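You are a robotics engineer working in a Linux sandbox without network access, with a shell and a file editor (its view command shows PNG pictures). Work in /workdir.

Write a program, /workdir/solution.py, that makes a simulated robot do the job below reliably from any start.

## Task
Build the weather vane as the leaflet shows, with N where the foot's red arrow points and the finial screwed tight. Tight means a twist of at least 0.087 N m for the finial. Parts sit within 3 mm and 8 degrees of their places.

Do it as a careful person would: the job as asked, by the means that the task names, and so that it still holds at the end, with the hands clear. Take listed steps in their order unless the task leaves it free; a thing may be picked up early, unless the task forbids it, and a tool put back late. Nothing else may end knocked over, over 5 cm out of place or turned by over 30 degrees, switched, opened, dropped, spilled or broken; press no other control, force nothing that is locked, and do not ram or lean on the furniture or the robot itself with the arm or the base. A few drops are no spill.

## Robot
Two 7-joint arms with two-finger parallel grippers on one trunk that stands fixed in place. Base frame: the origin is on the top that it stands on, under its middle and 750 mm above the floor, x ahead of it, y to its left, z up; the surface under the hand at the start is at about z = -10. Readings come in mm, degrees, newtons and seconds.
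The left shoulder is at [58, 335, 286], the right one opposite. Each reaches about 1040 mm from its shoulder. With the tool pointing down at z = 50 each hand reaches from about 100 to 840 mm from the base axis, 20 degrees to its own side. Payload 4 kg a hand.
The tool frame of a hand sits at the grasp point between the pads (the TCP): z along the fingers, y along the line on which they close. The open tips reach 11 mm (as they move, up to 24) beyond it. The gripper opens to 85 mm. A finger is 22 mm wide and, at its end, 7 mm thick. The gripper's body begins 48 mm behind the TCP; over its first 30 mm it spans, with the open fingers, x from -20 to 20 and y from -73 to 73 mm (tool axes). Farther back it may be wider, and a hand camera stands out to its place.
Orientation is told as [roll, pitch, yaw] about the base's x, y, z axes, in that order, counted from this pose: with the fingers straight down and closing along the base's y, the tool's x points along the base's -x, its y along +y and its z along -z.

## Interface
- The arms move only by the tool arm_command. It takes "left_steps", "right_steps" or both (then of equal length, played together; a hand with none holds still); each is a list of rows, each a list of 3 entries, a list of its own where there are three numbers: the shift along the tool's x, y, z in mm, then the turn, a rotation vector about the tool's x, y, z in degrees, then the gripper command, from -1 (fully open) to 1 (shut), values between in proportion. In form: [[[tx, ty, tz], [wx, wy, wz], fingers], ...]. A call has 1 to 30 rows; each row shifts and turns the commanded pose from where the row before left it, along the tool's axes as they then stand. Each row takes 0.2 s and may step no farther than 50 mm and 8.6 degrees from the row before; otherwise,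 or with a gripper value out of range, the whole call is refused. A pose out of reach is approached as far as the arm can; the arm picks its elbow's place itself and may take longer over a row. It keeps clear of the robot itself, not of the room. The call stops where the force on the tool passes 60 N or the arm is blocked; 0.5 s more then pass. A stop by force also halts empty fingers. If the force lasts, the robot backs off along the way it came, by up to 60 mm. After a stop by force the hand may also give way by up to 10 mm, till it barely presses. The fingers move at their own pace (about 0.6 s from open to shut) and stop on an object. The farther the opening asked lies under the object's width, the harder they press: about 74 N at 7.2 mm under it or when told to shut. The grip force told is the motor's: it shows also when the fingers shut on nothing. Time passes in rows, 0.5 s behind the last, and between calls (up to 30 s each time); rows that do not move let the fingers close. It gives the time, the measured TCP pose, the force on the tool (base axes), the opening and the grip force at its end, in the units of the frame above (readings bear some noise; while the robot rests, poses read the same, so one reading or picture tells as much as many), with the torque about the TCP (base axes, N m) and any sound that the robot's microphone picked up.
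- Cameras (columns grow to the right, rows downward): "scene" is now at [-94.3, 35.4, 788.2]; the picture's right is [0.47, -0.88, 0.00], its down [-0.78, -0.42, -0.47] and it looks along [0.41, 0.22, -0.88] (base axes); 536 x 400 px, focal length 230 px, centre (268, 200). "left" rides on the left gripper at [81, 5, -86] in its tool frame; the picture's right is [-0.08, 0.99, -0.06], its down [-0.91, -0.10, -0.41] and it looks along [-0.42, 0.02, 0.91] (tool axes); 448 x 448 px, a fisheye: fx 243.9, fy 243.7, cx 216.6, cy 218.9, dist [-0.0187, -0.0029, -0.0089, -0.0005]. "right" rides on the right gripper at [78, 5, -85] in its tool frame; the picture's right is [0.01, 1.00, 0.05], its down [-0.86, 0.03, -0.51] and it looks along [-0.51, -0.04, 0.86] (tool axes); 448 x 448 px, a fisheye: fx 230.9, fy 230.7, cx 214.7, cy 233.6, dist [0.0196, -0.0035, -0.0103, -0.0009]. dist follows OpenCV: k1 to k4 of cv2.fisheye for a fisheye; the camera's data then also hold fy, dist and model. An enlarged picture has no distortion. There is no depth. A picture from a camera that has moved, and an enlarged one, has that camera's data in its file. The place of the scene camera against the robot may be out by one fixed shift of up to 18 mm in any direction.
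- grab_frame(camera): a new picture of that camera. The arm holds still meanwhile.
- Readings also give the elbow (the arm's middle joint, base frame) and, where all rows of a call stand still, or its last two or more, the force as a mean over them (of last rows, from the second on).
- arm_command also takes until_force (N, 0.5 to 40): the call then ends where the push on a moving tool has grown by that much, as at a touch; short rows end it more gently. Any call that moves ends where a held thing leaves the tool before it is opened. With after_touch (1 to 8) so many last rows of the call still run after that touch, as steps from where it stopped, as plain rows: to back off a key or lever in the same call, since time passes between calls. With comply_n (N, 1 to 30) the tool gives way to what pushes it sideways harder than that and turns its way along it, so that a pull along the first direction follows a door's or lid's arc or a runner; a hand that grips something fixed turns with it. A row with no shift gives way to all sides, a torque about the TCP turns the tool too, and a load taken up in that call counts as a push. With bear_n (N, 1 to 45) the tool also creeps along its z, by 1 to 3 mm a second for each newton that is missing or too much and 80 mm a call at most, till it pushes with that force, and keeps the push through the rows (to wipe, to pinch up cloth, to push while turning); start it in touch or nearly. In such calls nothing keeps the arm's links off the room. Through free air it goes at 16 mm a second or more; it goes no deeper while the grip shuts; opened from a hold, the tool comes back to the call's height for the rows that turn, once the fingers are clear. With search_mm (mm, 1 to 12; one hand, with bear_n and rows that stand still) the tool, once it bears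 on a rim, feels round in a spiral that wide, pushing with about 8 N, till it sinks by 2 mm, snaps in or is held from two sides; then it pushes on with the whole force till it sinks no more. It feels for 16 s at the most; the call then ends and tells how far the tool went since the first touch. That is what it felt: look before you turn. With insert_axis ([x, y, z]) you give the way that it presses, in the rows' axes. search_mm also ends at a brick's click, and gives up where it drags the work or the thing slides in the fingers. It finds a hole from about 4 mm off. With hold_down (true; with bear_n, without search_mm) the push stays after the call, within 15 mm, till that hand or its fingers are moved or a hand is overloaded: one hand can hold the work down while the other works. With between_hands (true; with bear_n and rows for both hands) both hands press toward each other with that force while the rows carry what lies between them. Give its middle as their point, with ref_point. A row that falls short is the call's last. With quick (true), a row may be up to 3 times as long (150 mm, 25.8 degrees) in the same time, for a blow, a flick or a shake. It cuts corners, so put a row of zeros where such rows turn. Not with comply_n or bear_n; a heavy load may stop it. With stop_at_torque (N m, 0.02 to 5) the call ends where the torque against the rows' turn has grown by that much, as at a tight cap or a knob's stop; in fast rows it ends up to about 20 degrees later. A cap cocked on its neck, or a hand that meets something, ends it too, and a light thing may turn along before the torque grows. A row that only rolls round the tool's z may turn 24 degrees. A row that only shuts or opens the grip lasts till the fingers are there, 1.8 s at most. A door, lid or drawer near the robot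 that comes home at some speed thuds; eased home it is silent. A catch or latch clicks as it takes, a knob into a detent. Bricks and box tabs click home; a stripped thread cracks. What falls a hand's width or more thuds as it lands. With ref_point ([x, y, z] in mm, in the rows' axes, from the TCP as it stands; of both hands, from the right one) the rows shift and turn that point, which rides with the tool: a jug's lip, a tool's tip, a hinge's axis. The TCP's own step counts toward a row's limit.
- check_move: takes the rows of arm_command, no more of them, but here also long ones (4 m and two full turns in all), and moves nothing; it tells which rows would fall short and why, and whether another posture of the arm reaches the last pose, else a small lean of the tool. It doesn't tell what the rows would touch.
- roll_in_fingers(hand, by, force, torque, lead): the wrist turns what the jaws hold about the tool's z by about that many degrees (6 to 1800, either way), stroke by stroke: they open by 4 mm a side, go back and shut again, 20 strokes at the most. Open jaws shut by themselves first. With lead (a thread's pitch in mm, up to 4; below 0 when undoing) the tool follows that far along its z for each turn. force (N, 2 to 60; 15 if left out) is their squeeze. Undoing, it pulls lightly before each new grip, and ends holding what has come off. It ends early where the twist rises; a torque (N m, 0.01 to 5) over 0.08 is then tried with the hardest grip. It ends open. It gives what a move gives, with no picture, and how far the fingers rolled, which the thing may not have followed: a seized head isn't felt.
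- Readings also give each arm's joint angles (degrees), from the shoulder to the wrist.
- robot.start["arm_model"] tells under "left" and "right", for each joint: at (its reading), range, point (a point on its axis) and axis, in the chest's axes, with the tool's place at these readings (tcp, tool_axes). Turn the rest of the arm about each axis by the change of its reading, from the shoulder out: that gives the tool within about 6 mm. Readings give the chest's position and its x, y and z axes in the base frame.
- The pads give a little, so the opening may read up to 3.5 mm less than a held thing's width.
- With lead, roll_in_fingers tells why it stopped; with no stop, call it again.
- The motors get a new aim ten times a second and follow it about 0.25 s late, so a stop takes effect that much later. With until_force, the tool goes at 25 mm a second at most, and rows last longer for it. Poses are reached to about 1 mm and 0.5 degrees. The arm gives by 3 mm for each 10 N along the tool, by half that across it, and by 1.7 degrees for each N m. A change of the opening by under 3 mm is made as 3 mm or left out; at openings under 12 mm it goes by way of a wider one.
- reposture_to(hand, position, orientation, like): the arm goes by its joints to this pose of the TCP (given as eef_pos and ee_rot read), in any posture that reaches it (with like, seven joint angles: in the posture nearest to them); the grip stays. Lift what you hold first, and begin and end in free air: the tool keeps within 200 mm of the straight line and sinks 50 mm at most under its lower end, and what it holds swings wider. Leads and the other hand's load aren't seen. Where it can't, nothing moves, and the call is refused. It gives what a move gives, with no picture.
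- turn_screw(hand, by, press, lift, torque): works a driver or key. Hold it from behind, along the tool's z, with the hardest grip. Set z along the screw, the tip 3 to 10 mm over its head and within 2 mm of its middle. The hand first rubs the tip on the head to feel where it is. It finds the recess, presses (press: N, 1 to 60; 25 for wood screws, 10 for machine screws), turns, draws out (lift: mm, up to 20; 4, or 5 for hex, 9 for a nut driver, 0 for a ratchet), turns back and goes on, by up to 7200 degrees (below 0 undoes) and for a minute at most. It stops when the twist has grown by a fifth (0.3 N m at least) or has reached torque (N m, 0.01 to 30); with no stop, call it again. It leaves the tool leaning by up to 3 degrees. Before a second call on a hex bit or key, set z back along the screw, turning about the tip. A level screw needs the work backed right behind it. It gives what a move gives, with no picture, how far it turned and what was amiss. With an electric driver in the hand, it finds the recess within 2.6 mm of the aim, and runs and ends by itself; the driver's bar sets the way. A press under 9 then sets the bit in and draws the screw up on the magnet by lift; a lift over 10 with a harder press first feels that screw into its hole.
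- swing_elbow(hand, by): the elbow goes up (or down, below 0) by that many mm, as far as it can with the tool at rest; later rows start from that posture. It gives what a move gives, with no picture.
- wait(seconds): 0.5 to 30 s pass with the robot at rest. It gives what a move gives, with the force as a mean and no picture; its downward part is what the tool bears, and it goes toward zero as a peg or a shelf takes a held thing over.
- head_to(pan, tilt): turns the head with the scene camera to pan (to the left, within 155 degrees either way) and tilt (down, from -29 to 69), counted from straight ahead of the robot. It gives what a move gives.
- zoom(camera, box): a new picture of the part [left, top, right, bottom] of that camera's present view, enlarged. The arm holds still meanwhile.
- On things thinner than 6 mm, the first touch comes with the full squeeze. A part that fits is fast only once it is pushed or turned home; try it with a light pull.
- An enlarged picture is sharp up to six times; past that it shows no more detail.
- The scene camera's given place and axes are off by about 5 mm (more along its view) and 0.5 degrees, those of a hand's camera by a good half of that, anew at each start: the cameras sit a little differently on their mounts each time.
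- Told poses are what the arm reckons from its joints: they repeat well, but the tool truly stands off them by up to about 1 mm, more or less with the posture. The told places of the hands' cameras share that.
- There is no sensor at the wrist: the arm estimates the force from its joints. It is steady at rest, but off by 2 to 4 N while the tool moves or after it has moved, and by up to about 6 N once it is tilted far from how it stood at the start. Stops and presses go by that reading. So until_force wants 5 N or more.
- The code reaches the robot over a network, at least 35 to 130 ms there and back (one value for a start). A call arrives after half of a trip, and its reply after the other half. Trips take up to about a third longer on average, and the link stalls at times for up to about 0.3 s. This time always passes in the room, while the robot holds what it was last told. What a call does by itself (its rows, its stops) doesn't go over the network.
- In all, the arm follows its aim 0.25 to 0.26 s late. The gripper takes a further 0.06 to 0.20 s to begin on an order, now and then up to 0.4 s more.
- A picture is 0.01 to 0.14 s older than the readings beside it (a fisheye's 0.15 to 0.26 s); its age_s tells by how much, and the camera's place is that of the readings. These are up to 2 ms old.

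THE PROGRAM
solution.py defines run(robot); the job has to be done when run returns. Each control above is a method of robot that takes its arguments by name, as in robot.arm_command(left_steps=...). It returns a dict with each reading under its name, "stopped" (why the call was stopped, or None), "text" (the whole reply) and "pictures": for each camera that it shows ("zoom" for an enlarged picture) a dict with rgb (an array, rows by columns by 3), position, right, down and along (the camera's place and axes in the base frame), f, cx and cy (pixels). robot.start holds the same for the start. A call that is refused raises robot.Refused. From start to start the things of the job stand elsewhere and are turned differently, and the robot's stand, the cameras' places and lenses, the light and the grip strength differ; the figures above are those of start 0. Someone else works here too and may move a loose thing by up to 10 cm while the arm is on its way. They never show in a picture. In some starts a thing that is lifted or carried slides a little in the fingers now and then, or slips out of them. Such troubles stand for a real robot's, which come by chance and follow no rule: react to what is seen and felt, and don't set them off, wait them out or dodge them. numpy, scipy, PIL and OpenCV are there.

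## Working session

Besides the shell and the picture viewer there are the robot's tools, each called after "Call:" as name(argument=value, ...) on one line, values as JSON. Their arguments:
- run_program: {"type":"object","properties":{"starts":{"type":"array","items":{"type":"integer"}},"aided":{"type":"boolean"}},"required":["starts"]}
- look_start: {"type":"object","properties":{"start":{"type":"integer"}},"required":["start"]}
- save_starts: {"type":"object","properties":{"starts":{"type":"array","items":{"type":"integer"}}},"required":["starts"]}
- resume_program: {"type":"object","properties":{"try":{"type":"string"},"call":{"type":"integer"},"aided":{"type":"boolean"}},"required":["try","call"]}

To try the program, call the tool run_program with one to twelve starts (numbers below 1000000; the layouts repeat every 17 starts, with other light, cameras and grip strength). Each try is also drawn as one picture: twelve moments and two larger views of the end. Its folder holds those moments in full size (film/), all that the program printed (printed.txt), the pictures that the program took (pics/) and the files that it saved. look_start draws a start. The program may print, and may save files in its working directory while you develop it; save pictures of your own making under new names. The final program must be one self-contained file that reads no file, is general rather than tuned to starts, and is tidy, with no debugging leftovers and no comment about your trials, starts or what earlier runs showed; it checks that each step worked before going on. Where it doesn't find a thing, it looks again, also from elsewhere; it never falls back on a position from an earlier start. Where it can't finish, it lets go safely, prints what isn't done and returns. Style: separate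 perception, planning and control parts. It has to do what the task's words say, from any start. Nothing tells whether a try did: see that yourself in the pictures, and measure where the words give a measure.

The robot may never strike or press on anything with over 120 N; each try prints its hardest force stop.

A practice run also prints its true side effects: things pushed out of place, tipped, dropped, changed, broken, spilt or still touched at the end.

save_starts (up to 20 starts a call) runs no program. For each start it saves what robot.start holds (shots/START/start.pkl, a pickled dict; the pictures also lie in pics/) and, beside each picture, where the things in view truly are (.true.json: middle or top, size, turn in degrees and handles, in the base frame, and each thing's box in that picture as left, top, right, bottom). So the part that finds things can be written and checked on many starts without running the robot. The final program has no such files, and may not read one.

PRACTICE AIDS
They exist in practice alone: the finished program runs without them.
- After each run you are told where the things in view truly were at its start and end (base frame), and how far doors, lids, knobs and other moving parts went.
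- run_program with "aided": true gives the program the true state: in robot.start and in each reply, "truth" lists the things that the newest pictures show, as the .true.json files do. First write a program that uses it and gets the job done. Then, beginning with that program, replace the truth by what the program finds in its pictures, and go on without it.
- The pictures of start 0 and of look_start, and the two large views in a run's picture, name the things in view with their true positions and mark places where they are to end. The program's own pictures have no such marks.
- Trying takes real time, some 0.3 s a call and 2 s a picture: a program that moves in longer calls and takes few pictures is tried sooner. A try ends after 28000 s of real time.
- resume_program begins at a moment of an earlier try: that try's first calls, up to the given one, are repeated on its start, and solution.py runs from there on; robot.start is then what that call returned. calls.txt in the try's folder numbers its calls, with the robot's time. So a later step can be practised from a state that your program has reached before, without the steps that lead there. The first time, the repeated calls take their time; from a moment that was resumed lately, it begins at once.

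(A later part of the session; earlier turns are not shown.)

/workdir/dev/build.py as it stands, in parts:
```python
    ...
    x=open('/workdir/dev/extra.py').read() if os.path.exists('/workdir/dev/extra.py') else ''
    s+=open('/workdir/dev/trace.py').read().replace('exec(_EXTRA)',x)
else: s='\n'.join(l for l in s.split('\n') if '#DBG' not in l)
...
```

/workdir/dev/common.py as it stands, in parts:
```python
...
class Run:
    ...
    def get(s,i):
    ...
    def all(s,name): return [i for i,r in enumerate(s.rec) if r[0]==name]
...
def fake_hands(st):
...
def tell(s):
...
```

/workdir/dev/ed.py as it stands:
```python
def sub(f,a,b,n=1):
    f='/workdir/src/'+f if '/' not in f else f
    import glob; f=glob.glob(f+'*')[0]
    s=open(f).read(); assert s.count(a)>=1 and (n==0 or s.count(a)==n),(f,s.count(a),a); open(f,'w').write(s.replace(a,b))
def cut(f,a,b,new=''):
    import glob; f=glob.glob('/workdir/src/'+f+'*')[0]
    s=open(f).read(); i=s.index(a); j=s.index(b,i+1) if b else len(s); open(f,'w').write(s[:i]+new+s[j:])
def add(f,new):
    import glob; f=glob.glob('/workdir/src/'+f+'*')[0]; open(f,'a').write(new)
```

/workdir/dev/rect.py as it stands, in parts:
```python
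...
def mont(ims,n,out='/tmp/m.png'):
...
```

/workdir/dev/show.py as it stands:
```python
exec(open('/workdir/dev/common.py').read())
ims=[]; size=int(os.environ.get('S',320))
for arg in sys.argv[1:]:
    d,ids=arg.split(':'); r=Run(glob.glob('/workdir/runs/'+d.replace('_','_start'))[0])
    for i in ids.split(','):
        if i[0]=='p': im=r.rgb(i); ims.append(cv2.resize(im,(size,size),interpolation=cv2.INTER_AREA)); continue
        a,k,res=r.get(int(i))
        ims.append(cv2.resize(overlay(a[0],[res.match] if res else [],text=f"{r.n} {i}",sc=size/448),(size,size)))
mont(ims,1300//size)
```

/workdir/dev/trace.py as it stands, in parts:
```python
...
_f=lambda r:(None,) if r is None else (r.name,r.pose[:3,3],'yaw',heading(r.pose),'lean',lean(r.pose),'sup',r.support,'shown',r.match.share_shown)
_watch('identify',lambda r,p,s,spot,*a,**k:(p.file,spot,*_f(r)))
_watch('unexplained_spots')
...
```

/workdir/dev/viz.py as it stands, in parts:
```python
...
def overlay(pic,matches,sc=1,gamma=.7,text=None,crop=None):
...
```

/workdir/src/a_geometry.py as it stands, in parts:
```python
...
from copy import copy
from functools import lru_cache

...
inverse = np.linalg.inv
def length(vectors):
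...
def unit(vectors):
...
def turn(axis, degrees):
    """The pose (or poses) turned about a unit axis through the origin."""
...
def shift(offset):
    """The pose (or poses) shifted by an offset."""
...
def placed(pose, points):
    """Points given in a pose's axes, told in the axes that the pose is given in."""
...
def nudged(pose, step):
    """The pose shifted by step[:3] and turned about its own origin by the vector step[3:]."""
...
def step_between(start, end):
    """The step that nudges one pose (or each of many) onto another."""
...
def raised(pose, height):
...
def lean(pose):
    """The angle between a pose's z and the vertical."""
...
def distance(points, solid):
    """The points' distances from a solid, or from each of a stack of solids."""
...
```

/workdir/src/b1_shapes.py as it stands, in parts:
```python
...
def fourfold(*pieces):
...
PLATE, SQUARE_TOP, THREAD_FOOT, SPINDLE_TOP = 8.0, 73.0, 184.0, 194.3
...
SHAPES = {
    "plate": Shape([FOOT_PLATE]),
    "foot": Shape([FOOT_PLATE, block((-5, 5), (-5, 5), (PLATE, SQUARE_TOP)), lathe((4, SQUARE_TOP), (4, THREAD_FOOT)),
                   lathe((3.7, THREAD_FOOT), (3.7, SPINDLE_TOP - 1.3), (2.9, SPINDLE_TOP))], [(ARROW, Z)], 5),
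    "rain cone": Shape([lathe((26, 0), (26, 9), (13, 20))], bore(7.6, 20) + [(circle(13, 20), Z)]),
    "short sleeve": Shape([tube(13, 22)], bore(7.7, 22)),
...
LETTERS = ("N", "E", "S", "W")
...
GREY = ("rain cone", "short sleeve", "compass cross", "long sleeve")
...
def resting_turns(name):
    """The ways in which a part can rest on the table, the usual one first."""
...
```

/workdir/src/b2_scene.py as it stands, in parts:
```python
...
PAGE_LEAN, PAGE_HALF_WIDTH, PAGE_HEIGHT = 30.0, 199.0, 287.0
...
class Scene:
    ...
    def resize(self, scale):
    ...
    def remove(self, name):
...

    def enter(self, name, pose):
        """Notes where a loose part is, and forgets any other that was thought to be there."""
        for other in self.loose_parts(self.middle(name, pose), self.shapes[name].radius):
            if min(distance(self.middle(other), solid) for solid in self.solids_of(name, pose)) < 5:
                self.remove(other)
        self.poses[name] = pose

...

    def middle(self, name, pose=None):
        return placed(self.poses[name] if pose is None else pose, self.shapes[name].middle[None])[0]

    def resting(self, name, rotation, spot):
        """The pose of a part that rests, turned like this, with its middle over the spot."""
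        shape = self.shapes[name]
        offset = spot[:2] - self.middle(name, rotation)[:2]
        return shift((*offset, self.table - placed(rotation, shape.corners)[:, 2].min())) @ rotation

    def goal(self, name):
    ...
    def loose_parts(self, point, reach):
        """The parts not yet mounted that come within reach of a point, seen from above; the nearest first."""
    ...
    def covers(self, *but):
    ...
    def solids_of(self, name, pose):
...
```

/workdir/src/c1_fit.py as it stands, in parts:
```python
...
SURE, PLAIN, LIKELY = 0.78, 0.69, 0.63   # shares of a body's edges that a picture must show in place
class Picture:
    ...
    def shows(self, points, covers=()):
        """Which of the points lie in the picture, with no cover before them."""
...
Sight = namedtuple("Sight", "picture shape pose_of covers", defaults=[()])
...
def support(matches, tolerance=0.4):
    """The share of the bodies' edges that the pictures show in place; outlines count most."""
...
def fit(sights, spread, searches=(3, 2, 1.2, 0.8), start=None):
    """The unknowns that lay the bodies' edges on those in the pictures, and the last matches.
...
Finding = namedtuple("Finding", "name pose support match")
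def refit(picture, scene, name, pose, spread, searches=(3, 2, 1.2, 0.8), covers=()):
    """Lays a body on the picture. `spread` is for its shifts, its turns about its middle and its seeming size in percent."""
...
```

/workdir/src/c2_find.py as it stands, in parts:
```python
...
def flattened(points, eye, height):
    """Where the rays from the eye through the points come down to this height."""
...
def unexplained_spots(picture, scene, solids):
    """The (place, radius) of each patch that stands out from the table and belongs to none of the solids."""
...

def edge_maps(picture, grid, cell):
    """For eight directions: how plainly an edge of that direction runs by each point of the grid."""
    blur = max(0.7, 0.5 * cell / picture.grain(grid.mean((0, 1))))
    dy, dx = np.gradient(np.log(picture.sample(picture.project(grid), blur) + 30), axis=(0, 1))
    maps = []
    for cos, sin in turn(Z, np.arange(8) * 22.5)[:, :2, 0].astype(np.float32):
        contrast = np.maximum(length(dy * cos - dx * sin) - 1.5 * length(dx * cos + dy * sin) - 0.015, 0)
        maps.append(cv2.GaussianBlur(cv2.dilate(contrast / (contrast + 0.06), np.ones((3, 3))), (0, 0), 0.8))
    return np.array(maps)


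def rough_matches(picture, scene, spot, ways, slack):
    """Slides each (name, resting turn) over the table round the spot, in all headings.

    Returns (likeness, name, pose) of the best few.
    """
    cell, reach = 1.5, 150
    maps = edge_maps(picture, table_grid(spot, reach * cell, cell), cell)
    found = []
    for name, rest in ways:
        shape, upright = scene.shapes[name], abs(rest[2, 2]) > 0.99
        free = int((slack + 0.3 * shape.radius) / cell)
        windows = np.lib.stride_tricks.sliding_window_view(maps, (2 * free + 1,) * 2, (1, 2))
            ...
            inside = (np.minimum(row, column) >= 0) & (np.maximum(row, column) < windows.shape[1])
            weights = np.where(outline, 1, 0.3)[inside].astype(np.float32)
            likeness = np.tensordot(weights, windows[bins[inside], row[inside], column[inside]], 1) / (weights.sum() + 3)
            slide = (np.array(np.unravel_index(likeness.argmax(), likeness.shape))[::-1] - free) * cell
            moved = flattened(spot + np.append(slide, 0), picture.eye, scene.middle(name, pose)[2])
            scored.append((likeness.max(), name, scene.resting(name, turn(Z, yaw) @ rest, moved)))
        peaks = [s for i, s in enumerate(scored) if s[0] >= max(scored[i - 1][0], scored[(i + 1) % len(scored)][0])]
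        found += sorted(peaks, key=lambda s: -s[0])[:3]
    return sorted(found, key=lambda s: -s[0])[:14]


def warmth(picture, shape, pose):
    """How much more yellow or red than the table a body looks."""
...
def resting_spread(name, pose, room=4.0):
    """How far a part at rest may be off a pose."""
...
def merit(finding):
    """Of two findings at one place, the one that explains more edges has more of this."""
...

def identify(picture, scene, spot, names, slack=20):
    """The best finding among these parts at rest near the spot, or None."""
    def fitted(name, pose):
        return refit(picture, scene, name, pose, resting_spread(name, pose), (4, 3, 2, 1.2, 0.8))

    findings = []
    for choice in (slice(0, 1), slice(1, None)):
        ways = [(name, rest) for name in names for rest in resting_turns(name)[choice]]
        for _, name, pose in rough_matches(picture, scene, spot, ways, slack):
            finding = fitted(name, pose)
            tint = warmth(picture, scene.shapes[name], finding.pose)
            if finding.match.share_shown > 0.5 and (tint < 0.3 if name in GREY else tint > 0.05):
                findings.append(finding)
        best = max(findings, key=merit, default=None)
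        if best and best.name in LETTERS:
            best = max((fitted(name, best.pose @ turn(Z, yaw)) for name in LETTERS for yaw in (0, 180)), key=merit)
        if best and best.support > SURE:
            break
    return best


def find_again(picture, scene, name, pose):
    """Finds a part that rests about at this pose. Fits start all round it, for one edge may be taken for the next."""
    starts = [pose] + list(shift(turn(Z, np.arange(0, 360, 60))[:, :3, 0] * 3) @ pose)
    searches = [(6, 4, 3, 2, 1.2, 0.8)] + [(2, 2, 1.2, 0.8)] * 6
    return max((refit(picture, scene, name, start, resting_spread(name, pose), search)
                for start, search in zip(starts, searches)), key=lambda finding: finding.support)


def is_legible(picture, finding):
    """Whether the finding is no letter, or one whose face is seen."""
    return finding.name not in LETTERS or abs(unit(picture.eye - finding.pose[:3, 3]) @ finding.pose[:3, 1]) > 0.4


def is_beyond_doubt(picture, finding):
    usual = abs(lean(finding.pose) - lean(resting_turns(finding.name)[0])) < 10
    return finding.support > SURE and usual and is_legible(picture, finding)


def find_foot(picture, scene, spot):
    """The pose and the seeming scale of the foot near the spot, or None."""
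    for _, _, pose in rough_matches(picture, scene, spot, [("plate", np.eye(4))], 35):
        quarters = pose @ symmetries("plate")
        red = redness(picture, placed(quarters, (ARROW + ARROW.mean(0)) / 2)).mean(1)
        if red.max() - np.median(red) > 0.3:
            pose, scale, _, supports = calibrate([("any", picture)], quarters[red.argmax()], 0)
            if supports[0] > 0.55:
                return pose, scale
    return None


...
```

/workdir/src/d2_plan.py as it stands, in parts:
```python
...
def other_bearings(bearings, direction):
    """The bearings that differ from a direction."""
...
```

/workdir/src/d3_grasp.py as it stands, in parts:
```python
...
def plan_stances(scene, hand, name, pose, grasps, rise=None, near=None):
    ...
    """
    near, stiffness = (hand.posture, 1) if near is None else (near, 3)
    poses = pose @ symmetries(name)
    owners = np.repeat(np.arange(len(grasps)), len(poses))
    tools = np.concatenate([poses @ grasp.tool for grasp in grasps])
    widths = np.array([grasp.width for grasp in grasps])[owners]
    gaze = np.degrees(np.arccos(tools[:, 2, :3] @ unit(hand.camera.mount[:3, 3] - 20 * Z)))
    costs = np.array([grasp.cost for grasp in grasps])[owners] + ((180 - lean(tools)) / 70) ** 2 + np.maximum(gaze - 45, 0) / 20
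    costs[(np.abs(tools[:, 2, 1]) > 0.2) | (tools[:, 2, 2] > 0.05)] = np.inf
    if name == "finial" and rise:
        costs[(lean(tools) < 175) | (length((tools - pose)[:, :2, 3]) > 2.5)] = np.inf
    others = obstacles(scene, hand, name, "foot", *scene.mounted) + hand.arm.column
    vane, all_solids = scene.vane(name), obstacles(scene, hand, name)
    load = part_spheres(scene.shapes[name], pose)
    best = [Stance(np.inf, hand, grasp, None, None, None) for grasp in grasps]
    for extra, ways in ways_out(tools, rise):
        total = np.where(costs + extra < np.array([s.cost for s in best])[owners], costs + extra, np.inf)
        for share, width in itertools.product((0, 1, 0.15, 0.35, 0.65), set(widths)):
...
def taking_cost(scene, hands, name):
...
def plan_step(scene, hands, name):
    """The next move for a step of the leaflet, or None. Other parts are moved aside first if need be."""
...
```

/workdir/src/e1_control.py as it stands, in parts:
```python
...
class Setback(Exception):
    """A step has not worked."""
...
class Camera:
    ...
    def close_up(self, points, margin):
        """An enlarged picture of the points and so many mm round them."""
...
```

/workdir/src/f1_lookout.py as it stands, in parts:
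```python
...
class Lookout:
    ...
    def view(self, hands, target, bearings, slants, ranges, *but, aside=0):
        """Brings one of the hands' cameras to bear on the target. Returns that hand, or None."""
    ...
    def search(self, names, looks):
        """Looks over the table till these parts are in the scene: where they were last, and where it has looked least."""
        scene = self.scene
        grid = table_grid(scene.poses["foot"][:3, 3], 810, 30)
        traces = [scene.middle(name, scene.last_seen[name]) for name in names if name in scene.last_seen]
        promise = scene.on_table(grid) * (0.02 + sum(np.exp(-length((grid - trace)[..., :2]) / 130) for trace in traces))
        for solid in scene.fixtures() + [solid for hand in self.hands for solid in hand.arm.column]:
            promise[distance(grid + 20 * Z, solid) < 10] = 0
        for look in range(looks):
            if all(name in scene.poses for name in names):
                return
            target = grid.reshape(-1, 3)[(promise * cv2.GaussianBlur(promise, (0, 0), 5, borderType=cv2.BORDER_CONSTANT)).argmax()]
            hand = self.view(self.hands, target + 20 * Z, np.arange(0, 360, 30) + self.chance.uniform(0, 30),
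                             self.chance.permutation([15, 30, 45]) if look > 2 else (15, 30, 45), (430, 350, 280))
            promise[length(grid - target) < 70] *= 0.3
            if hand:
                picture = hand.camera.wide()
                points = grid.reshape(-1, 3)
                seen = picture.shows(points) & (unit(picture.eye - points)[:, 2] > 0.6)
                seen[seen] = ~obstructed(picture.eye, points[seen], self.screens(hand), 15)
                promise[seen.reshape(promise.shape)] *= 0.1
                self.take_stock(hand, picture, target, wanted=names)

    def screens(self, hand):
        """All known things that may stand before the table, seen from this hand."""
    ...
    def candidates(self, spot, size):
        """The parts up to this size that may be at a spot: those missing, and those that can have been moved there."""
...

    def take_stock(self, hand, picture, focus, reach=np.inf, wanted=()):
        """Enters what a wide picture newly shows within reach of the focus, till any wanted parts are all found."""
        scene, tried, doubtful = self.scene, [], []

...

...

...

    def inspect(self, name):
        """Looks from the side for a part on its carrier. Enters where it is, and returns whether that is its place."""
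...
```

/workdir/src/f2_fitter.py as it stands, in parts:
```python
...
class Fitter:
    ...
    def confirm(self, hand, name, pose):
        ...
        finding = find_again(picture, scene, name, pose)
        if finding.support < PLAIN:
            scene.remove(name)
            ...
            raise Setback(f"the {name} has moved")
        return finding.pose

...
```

```bash
cd /workdir && cat > dev/cases.py <<'EOF'
CASES={'033_171':('rain cone',(153,287,6)),'033_184':('rain cone',(323,319,6)),'033_186':('rain cone',(478,-34,8)),'033_179':('rain cone',(244,84,9)),
'033_173':('compass cross',(308,321,15)),'033_176':('compass cross',(323,15,13)),'033_181':('compass cross',(269,25,20)),'033_182':('compass cross',(369,23,11)),
'033_175':('N',(291,-231,4)),'033_177':('copper ball',(434,320,13))}
def case_records(key):
    r=Run('/workdir/runs/'+key.replace('_','_start')); name,p=CASES[key]; p=np.array(p,float)
    n0=max(int(l[1:].split()[0]) for l in open(r.d+'/log.txt') if '=====DROP' in l)
    out=[]
    for i in r.all('identify'):
        if r.rec[i][3]>n0 and length((r.rec[i][1][0][2]-p)[:2])<SHAPES[name].radius+12: out.append(i)
    return r,name,p,out
EOF
cat > /tmp/a.py <<'EOF'
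exec(open('/workdir/dev/common.py').read()); exec(open('/workdir/dev/cases.py').read())
ims=[]
for key in CASES:
    r,name,p,ids=case_records(key); res=[r.get(i) for i in ids]
    print(key,name,[(i,x[2] and (x[2].name[:4],round(lean(x[2].pose)),round(float(x[2].support),2))) for i,x in zip(ids,res)][:9])
    for a,k,f in res[:2]: ims.append(cv2.resize(overlay(a[0],[f.match] if f else [],text=key,sc=260/448),(260,260)))
    ims+=[np.zeros((260,260,3),np.uint8)]*(2-len(res[:2]))
mont(ims,5)
EOF
python3 /tmp/a.py | tr -d "'" | cut -c1-260
```

```text
033_171 rain cone [(102, (rain, 180, 0.81)), (117, (rain, 180, 0.75)), (135, (rain, 180, 0.76)), (142, (rain, 180, 0.77)), (154, (rain, 90, 0.29)), (157, (rain, 180, 0.94)), (183, (rain, 180, 0.87)), (203, (rain, 180, 0.85)), (208, (rain, 180, 0.86))]
033_184 rain cone [(92, (rain, 180, 0.52)), (105, (rain, 180, 0.48)), (118, (rain, 180, 0.66)), (138, (rain, 90, 0.51)), (140, (rain, 180, 0.7)), (156, (rain, 180, 0.59)), (158, (rain, 180, 0.45)), (179, (rain, 180, 0.5)), (199, (rain, 0, 0.7))]
033_186 rain cone [(104, (rain, 180, 0.47)), (129, (rain, 180, 0.63)), (147, (rain, 180, 0.58)), (149, (rain, 180, 0.7)), (179, (rain, 180, 0.61)), (181, (rain, 180, 0.96)), (203, (rain, 90, 0.63)), (205, (rain, 180, 0.68)), (231, (rain, 180, 0.61))]
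033_179 rain cone [(112, (rain, 0, 0.41)), (135, (rain, 180, 0.64)), (154, (rain, 180, 0.86)), (181, (rain, 90, 0.5)), (201, (rain, 90, 0.46)), (221, (rain, 0, 0.46)), (242, (rain, 180, 0.73)), (265, (rain, 0, 0.43)), (286, (rain, 180, 0.48))]
033_173 compass cross [(164, (comp, 180, 0.8)), (171, (comp, 0, 0.81)), (176, (comp, 0, 0.85)), (181, (comp, 0, 0.75)), (197, None), (200, (comp, 180, 0.69)), (208, None), (214, None), (219, (comp, 180, 0.84))]
033_176 compass cross [(187, (comp, 0, 0.59)), (197, None), (215, None), (219, (comp, 0, 0.54)), (251, (comp, 0, 0.79)), (255, (comp, 0, 0.72)), (265, (comp, 180, 0.35)), (268, (comp, 180, 0.75)), (274, (comp, 180, 0.67))]
033_181 compass cross [(200, (comp, 180, 0.86)), (204, (comp, 180, 0.27)), (218, (long, 90, 0.49)), (224, (comp, 0, 0.83)), (229, (comp, 180, 0.81)), (242, (comp, 0, 0.83)), (252, (comp, 0, 0.8)), (263, (comp, 180, 0.8)), (265, None)]
033_182 compass cross [(373, (comp, 180, 0.71)), (383, None), (393, (comp, 0, 0.52)), (395, (comp, 180, 0.63)), (405, (E, 91, 0.26)), (407, None), (425, None), (426, (comp, 0, 0.52)), (428, (comp, 180, 0.69))]
033_175 N [(253, (N, 98, 0.51)), (268, (E, 0, 0.64)), (278, (E, 98, 0.41)), (293, (N, 98, 0.61)), (306, (N, 98, 0.57)), (316, (N, 98, 0.72)), (327, (N, 98, 0.64)), (340, (N, 0, 0.15)), (355, (N, 98, 0.54))]
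033_177 copper ball [(348, (copp, 81, 0.75)), (356, (copp, 89, 0.82)), (363, (copp, 80, 0.91)), (373, (copp, 89, 0.79)), (388, (copp, 81, 0.69)), (400, (copp, 83, 0.95)), (413, (copp, 97, 0.95)), (428, (copp, 83, 0.96))]
```

View /tmp/m.png

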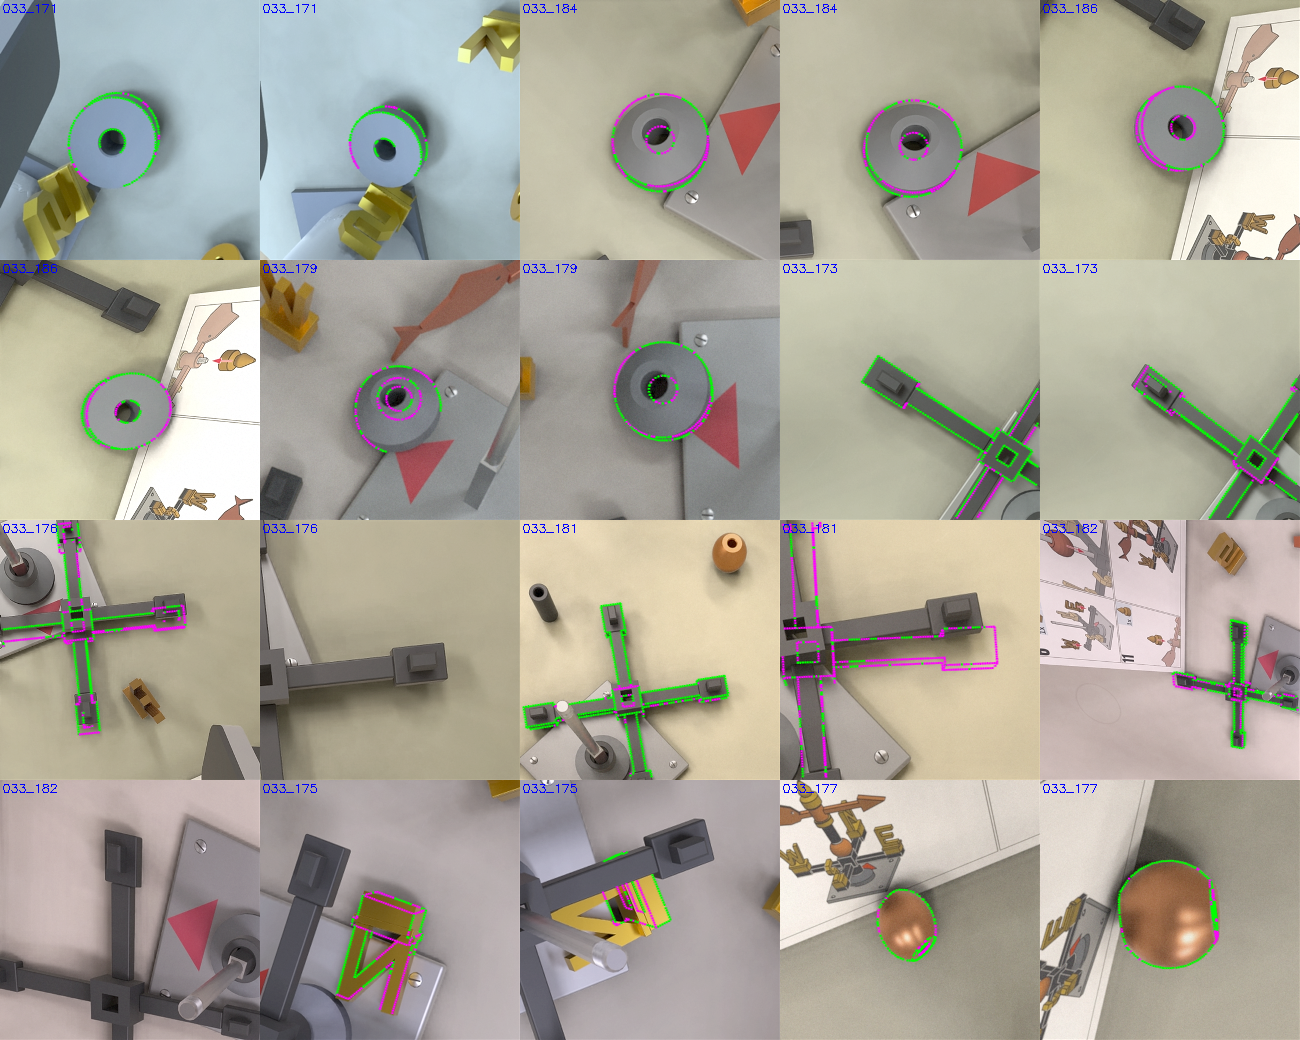

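```bash
cd /workdir && cat > /tmp/a.py <<'EOF'
exec(open('/workdir/dev/common.py').read()); exec(open('/workdir/dev/cases.py').read())
def free(picture,scene,name,pose,h):
    pose=shift(flattened(scene.middle(name,pose),picture.eye,scene.middle(name,pose)[2]+h)-scene.middle(name,pose))@pose
    return refit(picture,scene,name,pose,(4,4,3,8,8,8,0),(6,5,4,3,3,2,1.2,0.8))
for key in list(CASES)[int(sys.argv[1])::2]:
    r,name,p,ids=case_records(key); out=[]; t=time.time()
    for i in ids[:8]:
        a,k,f=r.get(i); pic,scene,spot=a[:3]
        ways=[(name,rest) for rest in resting_turns(name)]
        F=[free(pic,scene,n,pose,4) for _,n,pose in rough_matches(pic,scene,spot,ways,20)]
        F=[x for x in F if x.match.share_shown>.5]
        if not F: out.append('-'); continue
        b=max(F,key=merit); out.append(f"{f.support if f else 0:.2f}>{b.support:.2f}/{lean(b.pose):.0f}/{length(scene.middle(name,b.pose)-p):.0f}")
    print(key,name,f'{time.time()-t:.0f}s',' '.join(out),flush=True)
EOF
export OMP_NUM_THREADS=1; python3 /tmp/a.py 0 > /tmp/o0 & python3 /tmp/a.py 1; wait; cat /tmp/o0
```

```text
033_184 rain cone 1s 0.52>0.88/10/2 0.48>0.86/10/2 0.66>0.91/10/3 0.51>0.71/10/5 0.70>0.89/11/3 0.59>0.71/3/4 0.45>0.64/170/6 0.50>0.66/8/3
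033_179 rain cone 1s 0.41>0.85/166/6 0.64>0.88/167/5 0.86>0.85/179/4 0.50>0.80/13/1 0.46>0.72/167/6 0.46>0.79/168/5 0.73>0.85/168/5 0.43>0.85/167/6
033_176 compass cross 3s 0.59>0.59/175/13 0.00>0.49/173/13 0.00>0.27/11/15 0.54>0.54/2/11 0.79>0.86/1/1 0.72>0.74/1/2 0.35>0.61/175/7 0.75>0.72/1/2
033_182 compass cross 3s 0.71>0.82/4/1 0.00>0.92/4/4 0.52>0.88/4/2 0.63>0.86/4/2 0.26>0.90/4/4 0.00>0.89/4/2 0.00>0.94/4/3 0.52>0.83/4/2
033_177 copper ball 3s 0.75>0.74/81/3 0.82>0.75/86/3 0.91>0.88/81/3 0.79>0.76/93/3 0.69>0.69/81/4 0.95>0.74/46/2 0.95>0.72/16/0 0.96>0.72/73/6
033_171 rain cone 1s 0.81>0.89/179/5 0.75>0.89/179/4 0.76>0.92/179/5 0.77>0.85/180/5 0.29>0.31/91/37 0.94>0.90/180/6 0.87>0.90/180/5 0.85>0.92/180/5
033_186 rain cone 1s 0.47>0.87/175/4 0.63>0.90/175/4 0.58>0.79/174/3 0.70>0.89/175/4 0.61>0.80/174/3 0.96>0.96/178/4 0.63>0.85/174/3 0.68>0.89/175/4
033_173 compass cross 3s 0.80>0.83/174/5 0.81>0.88/2/4 0.85>0.90/0/2 0.75>0.84/1/2 0.00>0.14/177/39 0.69>0.69/178/8 0.00>0.20/161/25 0.00>0.13/177/60
033_181 compass cross 3s 0.86>0.84/1/1 0.27>0.27/173/42 0.49>0.83/1/2 0.83>0.90/1/1 0.81>0.84/0/2 0.83>0.89/1/0 0.80>0.90/0/3 0.80>0.86/0/2
033_175 N 4s 0.51>0.96/85/3 0.64>0.76/89/27 0.41>0.83/84/2 0.61>0.96/86/4 0.57>0.90/87/2 0.72>0.70/96/2 0.64>0.82/92/2 0.15>0.95/85/3
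```

```bash
cd /workdir && cat > /tmp/a.py <<'EOF'
exec(open('/workdir/dev/common.py').read()); exec(open('/workdir/dev/cases.py').read())
def free(picture,scene,name,pose,h):
    pose=shift(flattened(scene.middle(name,pose),picture.eye,scene.middle(name,pose)[2]+h)-scene.middle(name,pose))@pose
    return refit(picture,scene,name,pose,(4,4,3,8,8,8,0),(6,5,4,3,3,2,1.2,0.8))
def joint(pics,scene,name,pose):
    pivot=shift(scene.middle(name,pose)); fp=inverse(pivot)@pose
    def sight(p,side): return Sight(p,scene.shapes[name],lambda v:shift(side*v[6:])@pivot@nudged(np.eye(4),v)@fp,scene.covers(name))
    S=[sight(p,s) for p,s in zip(pics,(1,-1))]
    v,_=fit(S,(5,5,5,8,8,8,0,0,0),(8,6,4,3))
    v,m=fit(S,(5,5,5,8,8,8,.2,.2,.2),(3,2,1.2,.8),v)
    return Finding(name,pivot@nudged(np.eye(4),v)@fp,support(m),m[0])
for key in list(CASES)[int(sys.argv[1])::2]:
    r,name,p,ids=case_records(key); out=[]; t=time.time(); prev=None
    for i in ids[:14]:
        a,k,f=r.get(i); pic,scene,spot=a[:3]
        ways=[(name,rest) for rest in resting_turns(name)]
        F=[free(pic,scene,n,pose,4) for _,n,pose in rough_matches(pic,scene,spot,ways,20)]
        F=sorted([x for x in F if x.match.share_shown>.5],key=merit,reverse=True)[:4]
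        if not F or F[0].support<.55: continue
        if prev and unit(prev[0].eye-p)@unit(pic.eye-p)<.94:
            J=sorted((joint([pic,prev[0]],scene,name,x.pose) for x in F+prev[1]),key=merit,reverse=True); b=J[0]
            o=next((x for x in J if abs(lean(x.pose)-lean(b.pose))>45),None)
            out.append(f"{b.support:.2f}/{lean(b.pose):.0f}/{length(scene.middle(name,b.pose)-p):.0f}({o.support if o else 0:.2f})")
        prev=pic,F
    print(key,name,f'{time.time()-t:.0f}s',' '.join(out),flush=True)
EOF
export OMP_NUM_THREADS=1; python3 /tmp/a.py 0 > /tmp/o0 & python3 /tmp/a.py 1; wait; cat /tmp/o0
cat > /tmp/b.py <<'EOF'
exec(open('/workdir/dev/common.py').read())
r=Run('/workdir/runs/033_start171')
for i in r.all('plan_step')[2:]:
    a,k,m=r.get(i); scene,hands,name=a
    if name in scene.poses:
        print(i,taking_cost(scene,hands,name),scene.middle(name),{n:scene.middle(n) for n in scene.loose_parts(scene.middle(name),100)}, 'S' in scene.poses and taking_cost(scene,hands,'S')); break
EOF
python3 /tmp/b.py
```

```text
033_184 rain cone 4s 0.91/10/3(0.87) 0.87/170/10(0.84) 0.89/11/2(0.86) 0.85/11/2(0.72) 0.78/169/10(0.58) 0.93/11/2(0.81) 0.86/11/2(0.84)
033_179 rain cone 3s 0.73/13/1(0.68) 0.66/169/11(0.63)
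033_176 compass cross 6s 0.78/1/1(0.70)
033_182 compass cross 8s 0.82/4/1(0.72) 0.86/4/2(0.78) 0.80/4/3(0.56) 0.87/4/2(0.74)
033_177 copper ball 6s 0.73/89/0(0.61) 0.82/85/1(0.59) 0.83/85/0(0.61) 0.75/89/1(0.64) 0.88/83/0(0.63)
033_171 rain cone 3s 0.90/179/3(0.62) 0.78/180/3(0.27) 0.85/178/3(0.47) 0.72/176/2(0.54)
033_186 rain cone 5s 0.83/173/1(0.55) 0.82/174/1(0.62) 0.83/174/1(0.62) 0.73/18/14(0.73) 0.71/175/1(0.59) 0.90/174/1(0.69) 0.87/174/1(0.57) 0.70/173/1(0.64) 0.73/173/1(0.63) 0.89/175/1(0.47) 0.87/173/1(0.71) 0.87/174/1(0.62)
033_173 compass cross 8s 0.92/0/3(0.81) 0.83/1/1(0.69) 0.78/0/1(0.68)
033_181 compass cross 10s 0.88/0/1(0.82) 0.88/0/2(0.82) 0.89/0/2(0.84) 0.83/0/1(0.80) 0.87/0/2(0.81)
033_175 N 12s 0.93/85/1(0.26) 0.86/85/2(0.36) 0.86/85/1(0.34) 0.93/86/2(0.36) 0.91/86/2(0.42) 0.75/86/1(0.37) 0.77/86/1(0.28) 0.92/86/2(0.32) 0.89/85/1(0.43)
```

```bash
cd /workdir && rm -rf /tmp/src_032 && cp -r src /tmp/src_032 && cat > /tmp/e.py <<'EOF'
exec(open('/workdir/dev/ed.py').read())
cut('c2','def identify(','def find_again','''def identify(picture, scene, spot, names, slack=20):
    """The best few findings among these parts at rest near the spot. A lost part may also lie propped on something."""
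    def flat(name, pose):
        return refit(picture, scene, name, pose, resting_spread(name, pose), (4, 3, 2, 1.2, 0.8))

    def propped(name, pose):
        middle = scene.middle(name, pose)
        pose = shift(flattened(middle, picture.eye, middle[2] + PLATE / 2) - middle) @ pose
        return refit(picture, scene, name, pose, (4, 4, 3, 8, 8, 8, 0), (6, 5, 4, 3, 3, 2, 1.2, 0.8))

    def is_plausible(finding):
        tint = warmth(picture, scene.shapes[finding.name], finding.pose)
        return finding.support > 0.55 and finding.match.share_shown > 0.5 and (tint < 0.3 if finding.name in GREY else tint > 0.05)

    findings, lost = [], [name for name in names if scene.is_lost(name)]
    for fitted, parts, choice in ((flat, names, slice(1)), (flat, names, slice(1, None)), (propped, lost, slice(None))):
        ways = [(name, rest) for name in parts for rest in resting_turns(name)[choice]]
        findings += filter(is_plausible, (fitted(*guess) for guess in rough_matches(picture, scene, spot, ways, slack)))
        best = max(findings, key=merit, default=None)
        if best and best.name in LETTERS and fitted is flat:
            findings += filter(is_plausible, (flat(name, best.pose @ turn(Z, yaw)) for name in LETTERS for yaw in (0, 180)))
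        findings.sort(key=merit, reverse=True)
        if findings and findings[0].support > SURE and findings[0].name not in lost:
            break
    return findings[:6]


def triangulate(pictures, scene, guess):
    """Lays a body on two pictures from different sides, whose cameras may be a little off."""
    name, pivot = guess.name, shift(scene.middle(guess.name, guess.pose))

    def pose_of(values, side=0):
        return shift(side * values[6:]) @ pivot @ nudged(np.eye(4), values) @ inverse(pivot) @ guess.pose

    sights = [Sight(picture, scene.shapes[name], partial(pose_of, side=side), scene.covers(name))
              for picture, side in zip(pictures, (1, -1))]
    values, _ = fit(sights, np.repeat((5, 8, 0), 3), (8, 6, 4, 3))
    values, matches = fit(sights, np.repeat((5, 8, 0.2), 3), start=values)
    return Finding(name, pose_of(values), support(matches), matches[0])


def cross_check(pictures, scene, guesses):
    """The best finding that both pictures bear out, starting from these guesses, or None."""
    findings = (triangulate(pictures, scene, guess) for guess in guesses)
    return max((f for f in findings if f.support > LIKELY and scene.height(f.name, f.pose) > -4), key=merit, default=None)


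''')
sub('c2','''    Returns (likeness, name, pose) of the best few.''','''    Returns (name, pose) of the best few.''')
sub('c2','    return sorted(found, key=lambda s: -s[0])[:14]','    return [s[1:] for s in sorted(found, key=lambda s: -s[0])[:14]]')
cut('c2','def is_beyond_doubt','def find_foot','''def is_beyond_doubt(picture, scene, finding):
    usual = abs(lean(finding.pose) - lean(resting_turns(finding.name)[0])) < 10 and not scene.is_lost(finding.name)
    return finding.support > SURE and usual and is_legible(picture, finding) and finding.name not in scene.mounted


''')
sub('c2','for _, _, pose in rough_matches','for _, pose in rough_matches')
sub('c2','def edge_maps(','''def hiding_spots(picture, scene, name):
    """(place, radius) of the spots where a lost part would not stand out: on the foot's plate and along the leaflet."""
    on_plate = placed(scene.poses["foot"], np.concatenate(fourfold(np.array([(45, 0, 0), (45, 45, 0)]))))
    by_page = placed(scene.leaflet.pose, np.arange(-200, 201, 50)[:, None] * X - 8 * Y)
    places = np.concatenate([on_plate, by_page])
    gaps = length((places - scene.last_seen[name][:3, 3])[:, :2])
    places = places[picture.shows(places) & (gaps < 300)]
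    return [(place, scene.shapes[name].radius + 15) for place in places]


def edge_maps(''')
sub('a_','from functools import lru_cache','from functools import lru_cache, partial')
cut('b2','    def enter(self','    def middle(','''    def is_lost(self, name):
        return name in self.last_seen and name not in self.poses

    def enter(self, name, pose):
        """Notes where a loose part is. No other part can be there, and the leaflet must be behind it."""
        for other in self.loose_parts(self.middle(name, pose), self.shapes[name].radius):
            if min(distance(self.middle(other), solid) for solid in self.solids_of(name, pose)) < 5:
                self.remove(other)
        self.poses[name] = pose
        page = self.leaflet.pose @ turn(X, -PAGE_LEAN)
        across, depth, _ = placed(inverse(page) @ pose, self.shapes[name].corners).T
        overlap = depth.max() + self.leaflet.doubt
        if 0 < overlap < 25 and np.abs(across).max() < PAGE_HALF_WIDTH * self.leaflet.size:
            self.leaflet = self.leaflet._replace(pose=self.leaflet.pose @ shift(overlap / page[2, 2] * Y))

    def height(self, name, pose):
        """How far a part at this pose is above the table."""
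        return placed(pose, self.shapes[name].corners)[:, 2].min() - self.table

    def settled(self, name, pose):
        """A measured pose, made level if it is nearly so and set on the table if it is nearly there."""
        tilt = np.degrees(np.cross(pose[:3, 2], Z))
        if length(tilt) < 3.5:
            pose = nudged(pose, np.r_[0, 0, 0, tilt * np.sign(pose[2, 2])])
        height = self.height(name, pose)
        return raised(pose, -height) if height < PLATE / 2 else pose

''')
sub('b2','''        shape = self.shapes[name]
        offset = spot[:2] - self.middle(name, rotation)[:2]
        return shift((*offset, self.table - placed(rotation, shape.corners)[:, 2].min())) @ rotation
''','''        offset = spot[:2] - self.middle(name, rotation)[:2]
        return shift((*offset, -self.height(name, rotation))) @ rotation
''')
sub('f1','self.take_stock(hand, picture, target, wanted=names)','self.take_stock(hand, picture, set(names))')
cut('f1','    def take_stock(','    def inspect(','''    def take_stock(self, hand, picture, wanted):
        """Enters what a wide picture newly shows, till the wanted parts are all found."""
        scene, tried, doubtful = self.scene, [], []
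        while len(tried) < 24:
            suspects = [findings[0] for findings, _ in doubtful]
            missing = wanted - set(scene.poses) - {each.name for each in suspects if each.support > SURE}
            solids = self.screens(hand) + [solid for each in suspects for solid in scene.solids_of(each.name, each.pose)]
            spots = unexplained_spots(picture, scene, solids)
            spots += [spot for name in missing if scene.is_lost(name) for spot in hiding_spots(picture, scene, name)]
            spots = [(spot, radius) for spot, radius in spots
                     if unit(picture.eye - spot)[2] > 0.55 and all(length(spot - old) > 15 for old in tried)]
            if not (spots and missing):
                break
            spot, radius = spots[0]
            tried.append(spot)
            close = hand.camera.close_up(spot, radius + 30)
            findings = identify(close, scene, spot, self.candidates(spot, 2 * radius + 25))
            if findings and is_beyond_doubt(close, scene, findings[0]):
                scene.enter(findings[0].name, findings[0].pose)
            elif findings:
                doubtful.append((findings, close))
        checked = []
        for findings, close in sorted(doubtful, key=lambda each: -merit(each[0][0])):
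            middle = scene.middle(findings[0].name, findings[0].pose)
            if wanted - set(scene.poses) and all(length(middle - old) > 20 for old in checked):
                checked.append(middle)
                self.look_closer(findings, close)

    def look_closer(self, findings, picture):
        """Looks at a doubtful thing from other sides, and enters it if two pictures agree on it."""
        scene = self.scene
        for _ in range(2):
            name, pose = findings[0][:2]
            middle, bearings, slants = scene.middle(name, pose), np.arange(0, 360, 20), (40, 30, 50)
            if name in LETTERS and abs(pose[2, 1]) < 0.5:
                bearings, slants = bearings[np.abs(turn(Z, bearings)[:, :3, 0] @ pose[:3, 1]) > 0.8], (45, 38, 55)
            bearings = other_bearings(bearings, picture.eye - middle)
            hand = self.view(self.hands, middle + 15 * Z, bearings, slants, (260, 210, 330, 400), *scene.loose_parts(middle, 0))
            if hand is None:
                return
            names = self.candidates(middle, 130)
            close = hand.camera.close_up(middle, 25 + max((scene.shapes[each].radius for each in names), default=0))
            again = identify(close, scene, flattened(middle, close.eye, scene.table), names, 12)
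            if not again:
                return
            best = again[0] if is_beyond_doubt(close, scene, again[0]) else cross_check([close, picture], scene, again + findings)
            if best and is_legible(close, best) and best.name not in scene.mounted:
                return scene.enter(best.name, scene.settled(best.name, best.pose))
            findings, picture = again, close

''')
sub('d3','''    costs[(np.abs(tools[:, 2, 1]) > 0.2) | (tools[:, 2, 2] > 0.05)] = np.inf
''','''    costs += np.where((np.abs(tools[:, 2, 1]) > 0.35) | (tools[:, 2, 2] > 0.05), np.inf, 30 * tools[:, 2, 1] ** 2)
''')
cut('f2','        if finding.support < PLAIN:','        return finding.pose','''        change = length(step_between(pose, finding.pose))
        if finding.support < (PLAIN if change > 3 else LIKELY):
            scene.remove(name)
            raise Setback(f"the {name} is not where it was")
        scene.poses[name] = finding.pose
        if change > 8:
            raise Setback(f"the {name} has moved")
''')
sub('/workdir/dev/trace.py',"(p.file,spot,*_f(r)))","(p.file,spot,*_f(r[0] if r else None)))\n_watch('cross_check',lambda r,p,*a:(p[0].file,p[1].file,*_f(r)))")
sub('/workdir/dev/show.py',"a,k,res=r.get(int(i))","a,k,res=r.get(int(i)); res=(res or [None])[0] if isinstance(res,list) else res; a=a[0] if isinstance(a[0],list) else a")
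EOF
python3 /tmp/e.py; grep -n "accounts_for" src/*.py; cat > /tmp/a.py <<'EOF'
exec(open('/workdir/dev/common.py').read()); exec(open('/workdir/dev/cases.py').read())
for key in list(CASES)[int(sys.argv[1])::2]:
    r,name,p,ids=case_records(key); out=[]; t=time.time(); prev=None; good=None
    for i in ids[:14]:
        a,k,f=r.get(i); pic,scene,spot=a[:3]
        F=identify(*a,**k)
        if not F: continue
        if prev and unit(prev[0].eye-p)@unit(pic.eye-p)<.94:
            b=cross_check([pic,prev[0]],scene,F+prev[1])
            out.append(f"{b.name[:2]}{b.support:.2f}/{lean(b.pose):.0f}/{length(scene.middle(b.name,scene.settled(b.name,b.pose))-p):.0f}" if b else '-')
            good=good or (b and (b,scene))
        prev=pic,F
    print(key,name,f'{time.time()-t:.0f}s',' '.join(out),flush=True)
    if good:
        b,scene=good; scene.enter(b.name,scene.settled(b.name,b.pose)); hands=fake_hands(r.start); m=plan_step(scene,hands,name)
        print('     ',m and (m.name,tell(m.take),tell(m.put),round(lean(m.put.pose)),m.mounts),taking_cost(scene,hands,name),flush=True)
EOF
export OMP_NUM_THREADS=1; python3 /tmp/a.py 0 > /tmp/o0 & python3 /tmp/a.py 1; wait; cat /tmp/o0
```

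```text
033_184 rain cone 10s ra0.91/10/1 ra0.84/11/2 ra0.89/11/1 ra0.85/11/2 - ra0.93/11/2 ra0.86/11/2
      ('rain cone', 'l2.6 t53', 'l2.0 t54', 0, True) 0.5191305716776805
033_179 rain cone 9s ra0.73/13/0 -
      ('rain cone', 'r5.3 t-27', 'r5.2 t-36', 0, True) 0.9153340582180106
033_176 compass cross 13s co0.78/1/1
      ('compass cross', 'r2.5 t-9*', 'r2.6 t-9*', 0, True) 0.337638863501637
033_182 compass cross 7s co0.84/4/1 co0.83/4/1 co0.80/4/1 co0.87/4/2
      ('compass cross', 'r2.6 t-9*', 'r2.6 t-9*', 0, True) 0.3429170649786086
033_177 copper ball 9s co0.73/89/0 co0.82/85/0 co0.83/85/1 co0.76/89/0 co0.67/50/1
      ('copper ball', 'l9.4 t15', 'l0.5 t0', 90, np.False_) 7.921376091745739
033_171 rain cone 11s ra0.90/179/3 ra0.78/180/3 ra0.85/178/3 ra0.72/176/2
      ('rain cone', 'l5.2 t63', 'l6.6 t-54', 63, np.False_) 0.9119010780278417
033_186 rain cone 10s ra0.83/173/1 ra0.82/174/1 ra0.83/174/1 ra0.73/18/14 ra0.71/175/1 ra0.90/174/1 ra0.87/174/1 ra0.70/173/1 ra0.73/173/1 ra0.90/175/1 ra0.89/173/1 ra0.87/174/1
      ('rain cone', 'l1.1 t2', 'l0.4 t9', 180, np.False_) 0.625062823535026
033_173 compass cross 8s co0.92/0/2 co0.83/1/1 co0.78/0/1
      ('compass cross', 'l1.8 t54', 'l2.0 t54', 0, True) 1.5194450528561192
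033_181 compass cross 15s co0.88/0/1 co0.88/0/2 co0.89/0/2 co0.83/0/1 co0.87/0/1
      ('compass cross', 'r3.7 t54', 'r3.2 t54', 0, True) 0.39978614694704173
033_175 N 24s N0.93/85/1 N0.86/85/1 N0.86/85/1 N0.93/86/2 N0.91/86/1 N0.75/86/1 N0.77/86/1 N0.92/86/1 N0.89/85/1
      None inf
```

```bash
cd /workdir && ls && ls dev src && wc -l src/*.py && cat dev/build.py dev/t_drop.py
```

```text
dev
pics
runs
shots
solution.py
src
start0
dev:
build.py
bundle.py
bundle5.pkl
cal2.py
cases.py
chain.py
common.py
drops.py
ed.py
explore.py
extra.py
feet.pkl
layouts.pkl
lg
lib0.py
mc.py
mh.py
mont.py
plan_all.py
rect.py
rej.py
rooms.pkl
sb
show.py
t_cone.py
t_drop.py
t_only.py
t_self.py
t_survey.py
t_x.py
trace.py
views5.pkl
views5b.pkl
viz.py

src:
a_geometry.py
b1_shapes.py
b2_scene.py
c1_fit.py
c2_find.py
d1_kinematics.py
d2_plan.py
d3_grasp.py
e1_control.py
f1_lookout.py
f2_fitter.py
   140 src/a_geometry.py
   206 src/b1_shapes.py
   118 src/b2_scene.py
   165 src/c1_fit.py
   269 src/c2_find.py
   205 src/d1_kinematics.py
    55 src/d2_plan.py
   219 src/d3_grasp.py
   199 src/e1_control.py
   206 src/f1_lookout.py
   232 src/f2_fitter.py
  2014 total
"""build.py [final | test-file]: joins src into solution.py"""
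import sys,glob,os
s=''.join(open(f).read() for f in sorted(glob.glob('/workdir/src/*.py'))).rstrip()+'\n'
if sys.argv[1:]!=['final']:
    for f in sys.argv[1:]: s+='\n'+open(f).read()
    x=open('/workdir/dev/extra.py').read() if os.path.exists('/workdir/dev/extra.py') else ''
    s+=open('/workdir/dev/trace.py').read().replace('exec(_EXTRA)',x)
else: s='\n'.join(l for l in s.split('\n') if '#DBG' not in l)
compile(s,'solution.py','exec'); open('/workdir/solution.py','w').write(s); print(len(s.split('\n')),'lines')
# test: let each part fall once on its way to the vane
_DROPPED=set(); _mount=Fitter.mount
def _m(self,name,stance):
    hand=stance.hand; rng=np.random.default_rng(int(abs(hand.pose[:3,3].sum())*100))
    if name in _DROPPED: return _mount(self,name,stance)
    _DROPPED.add(name); self.lookout.park(hand.other)
    way=[hand.posture]+plan_way(self.scene,hand,stance.posture)
    for stop in way[1:-1]: hand.travel(hand.posture,stop)
    leg=np.linspace(way[-2],way[-1],60); P=hand.arm.chain(leg)[2][:,:2,3]; d=length(P-P[-1])
    i=np.argmax(d<rng.uniform(20,220))
    if i: hand.travel(hand.posture,leg[i])
    _say('=====DROP',name,hand.pose[:3,3],d[i]); hand.grip(min(hand.width+30,85)); hand.settle(2)
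    raise Setback('dropped on purpose')
Fitter.mount=_m
```

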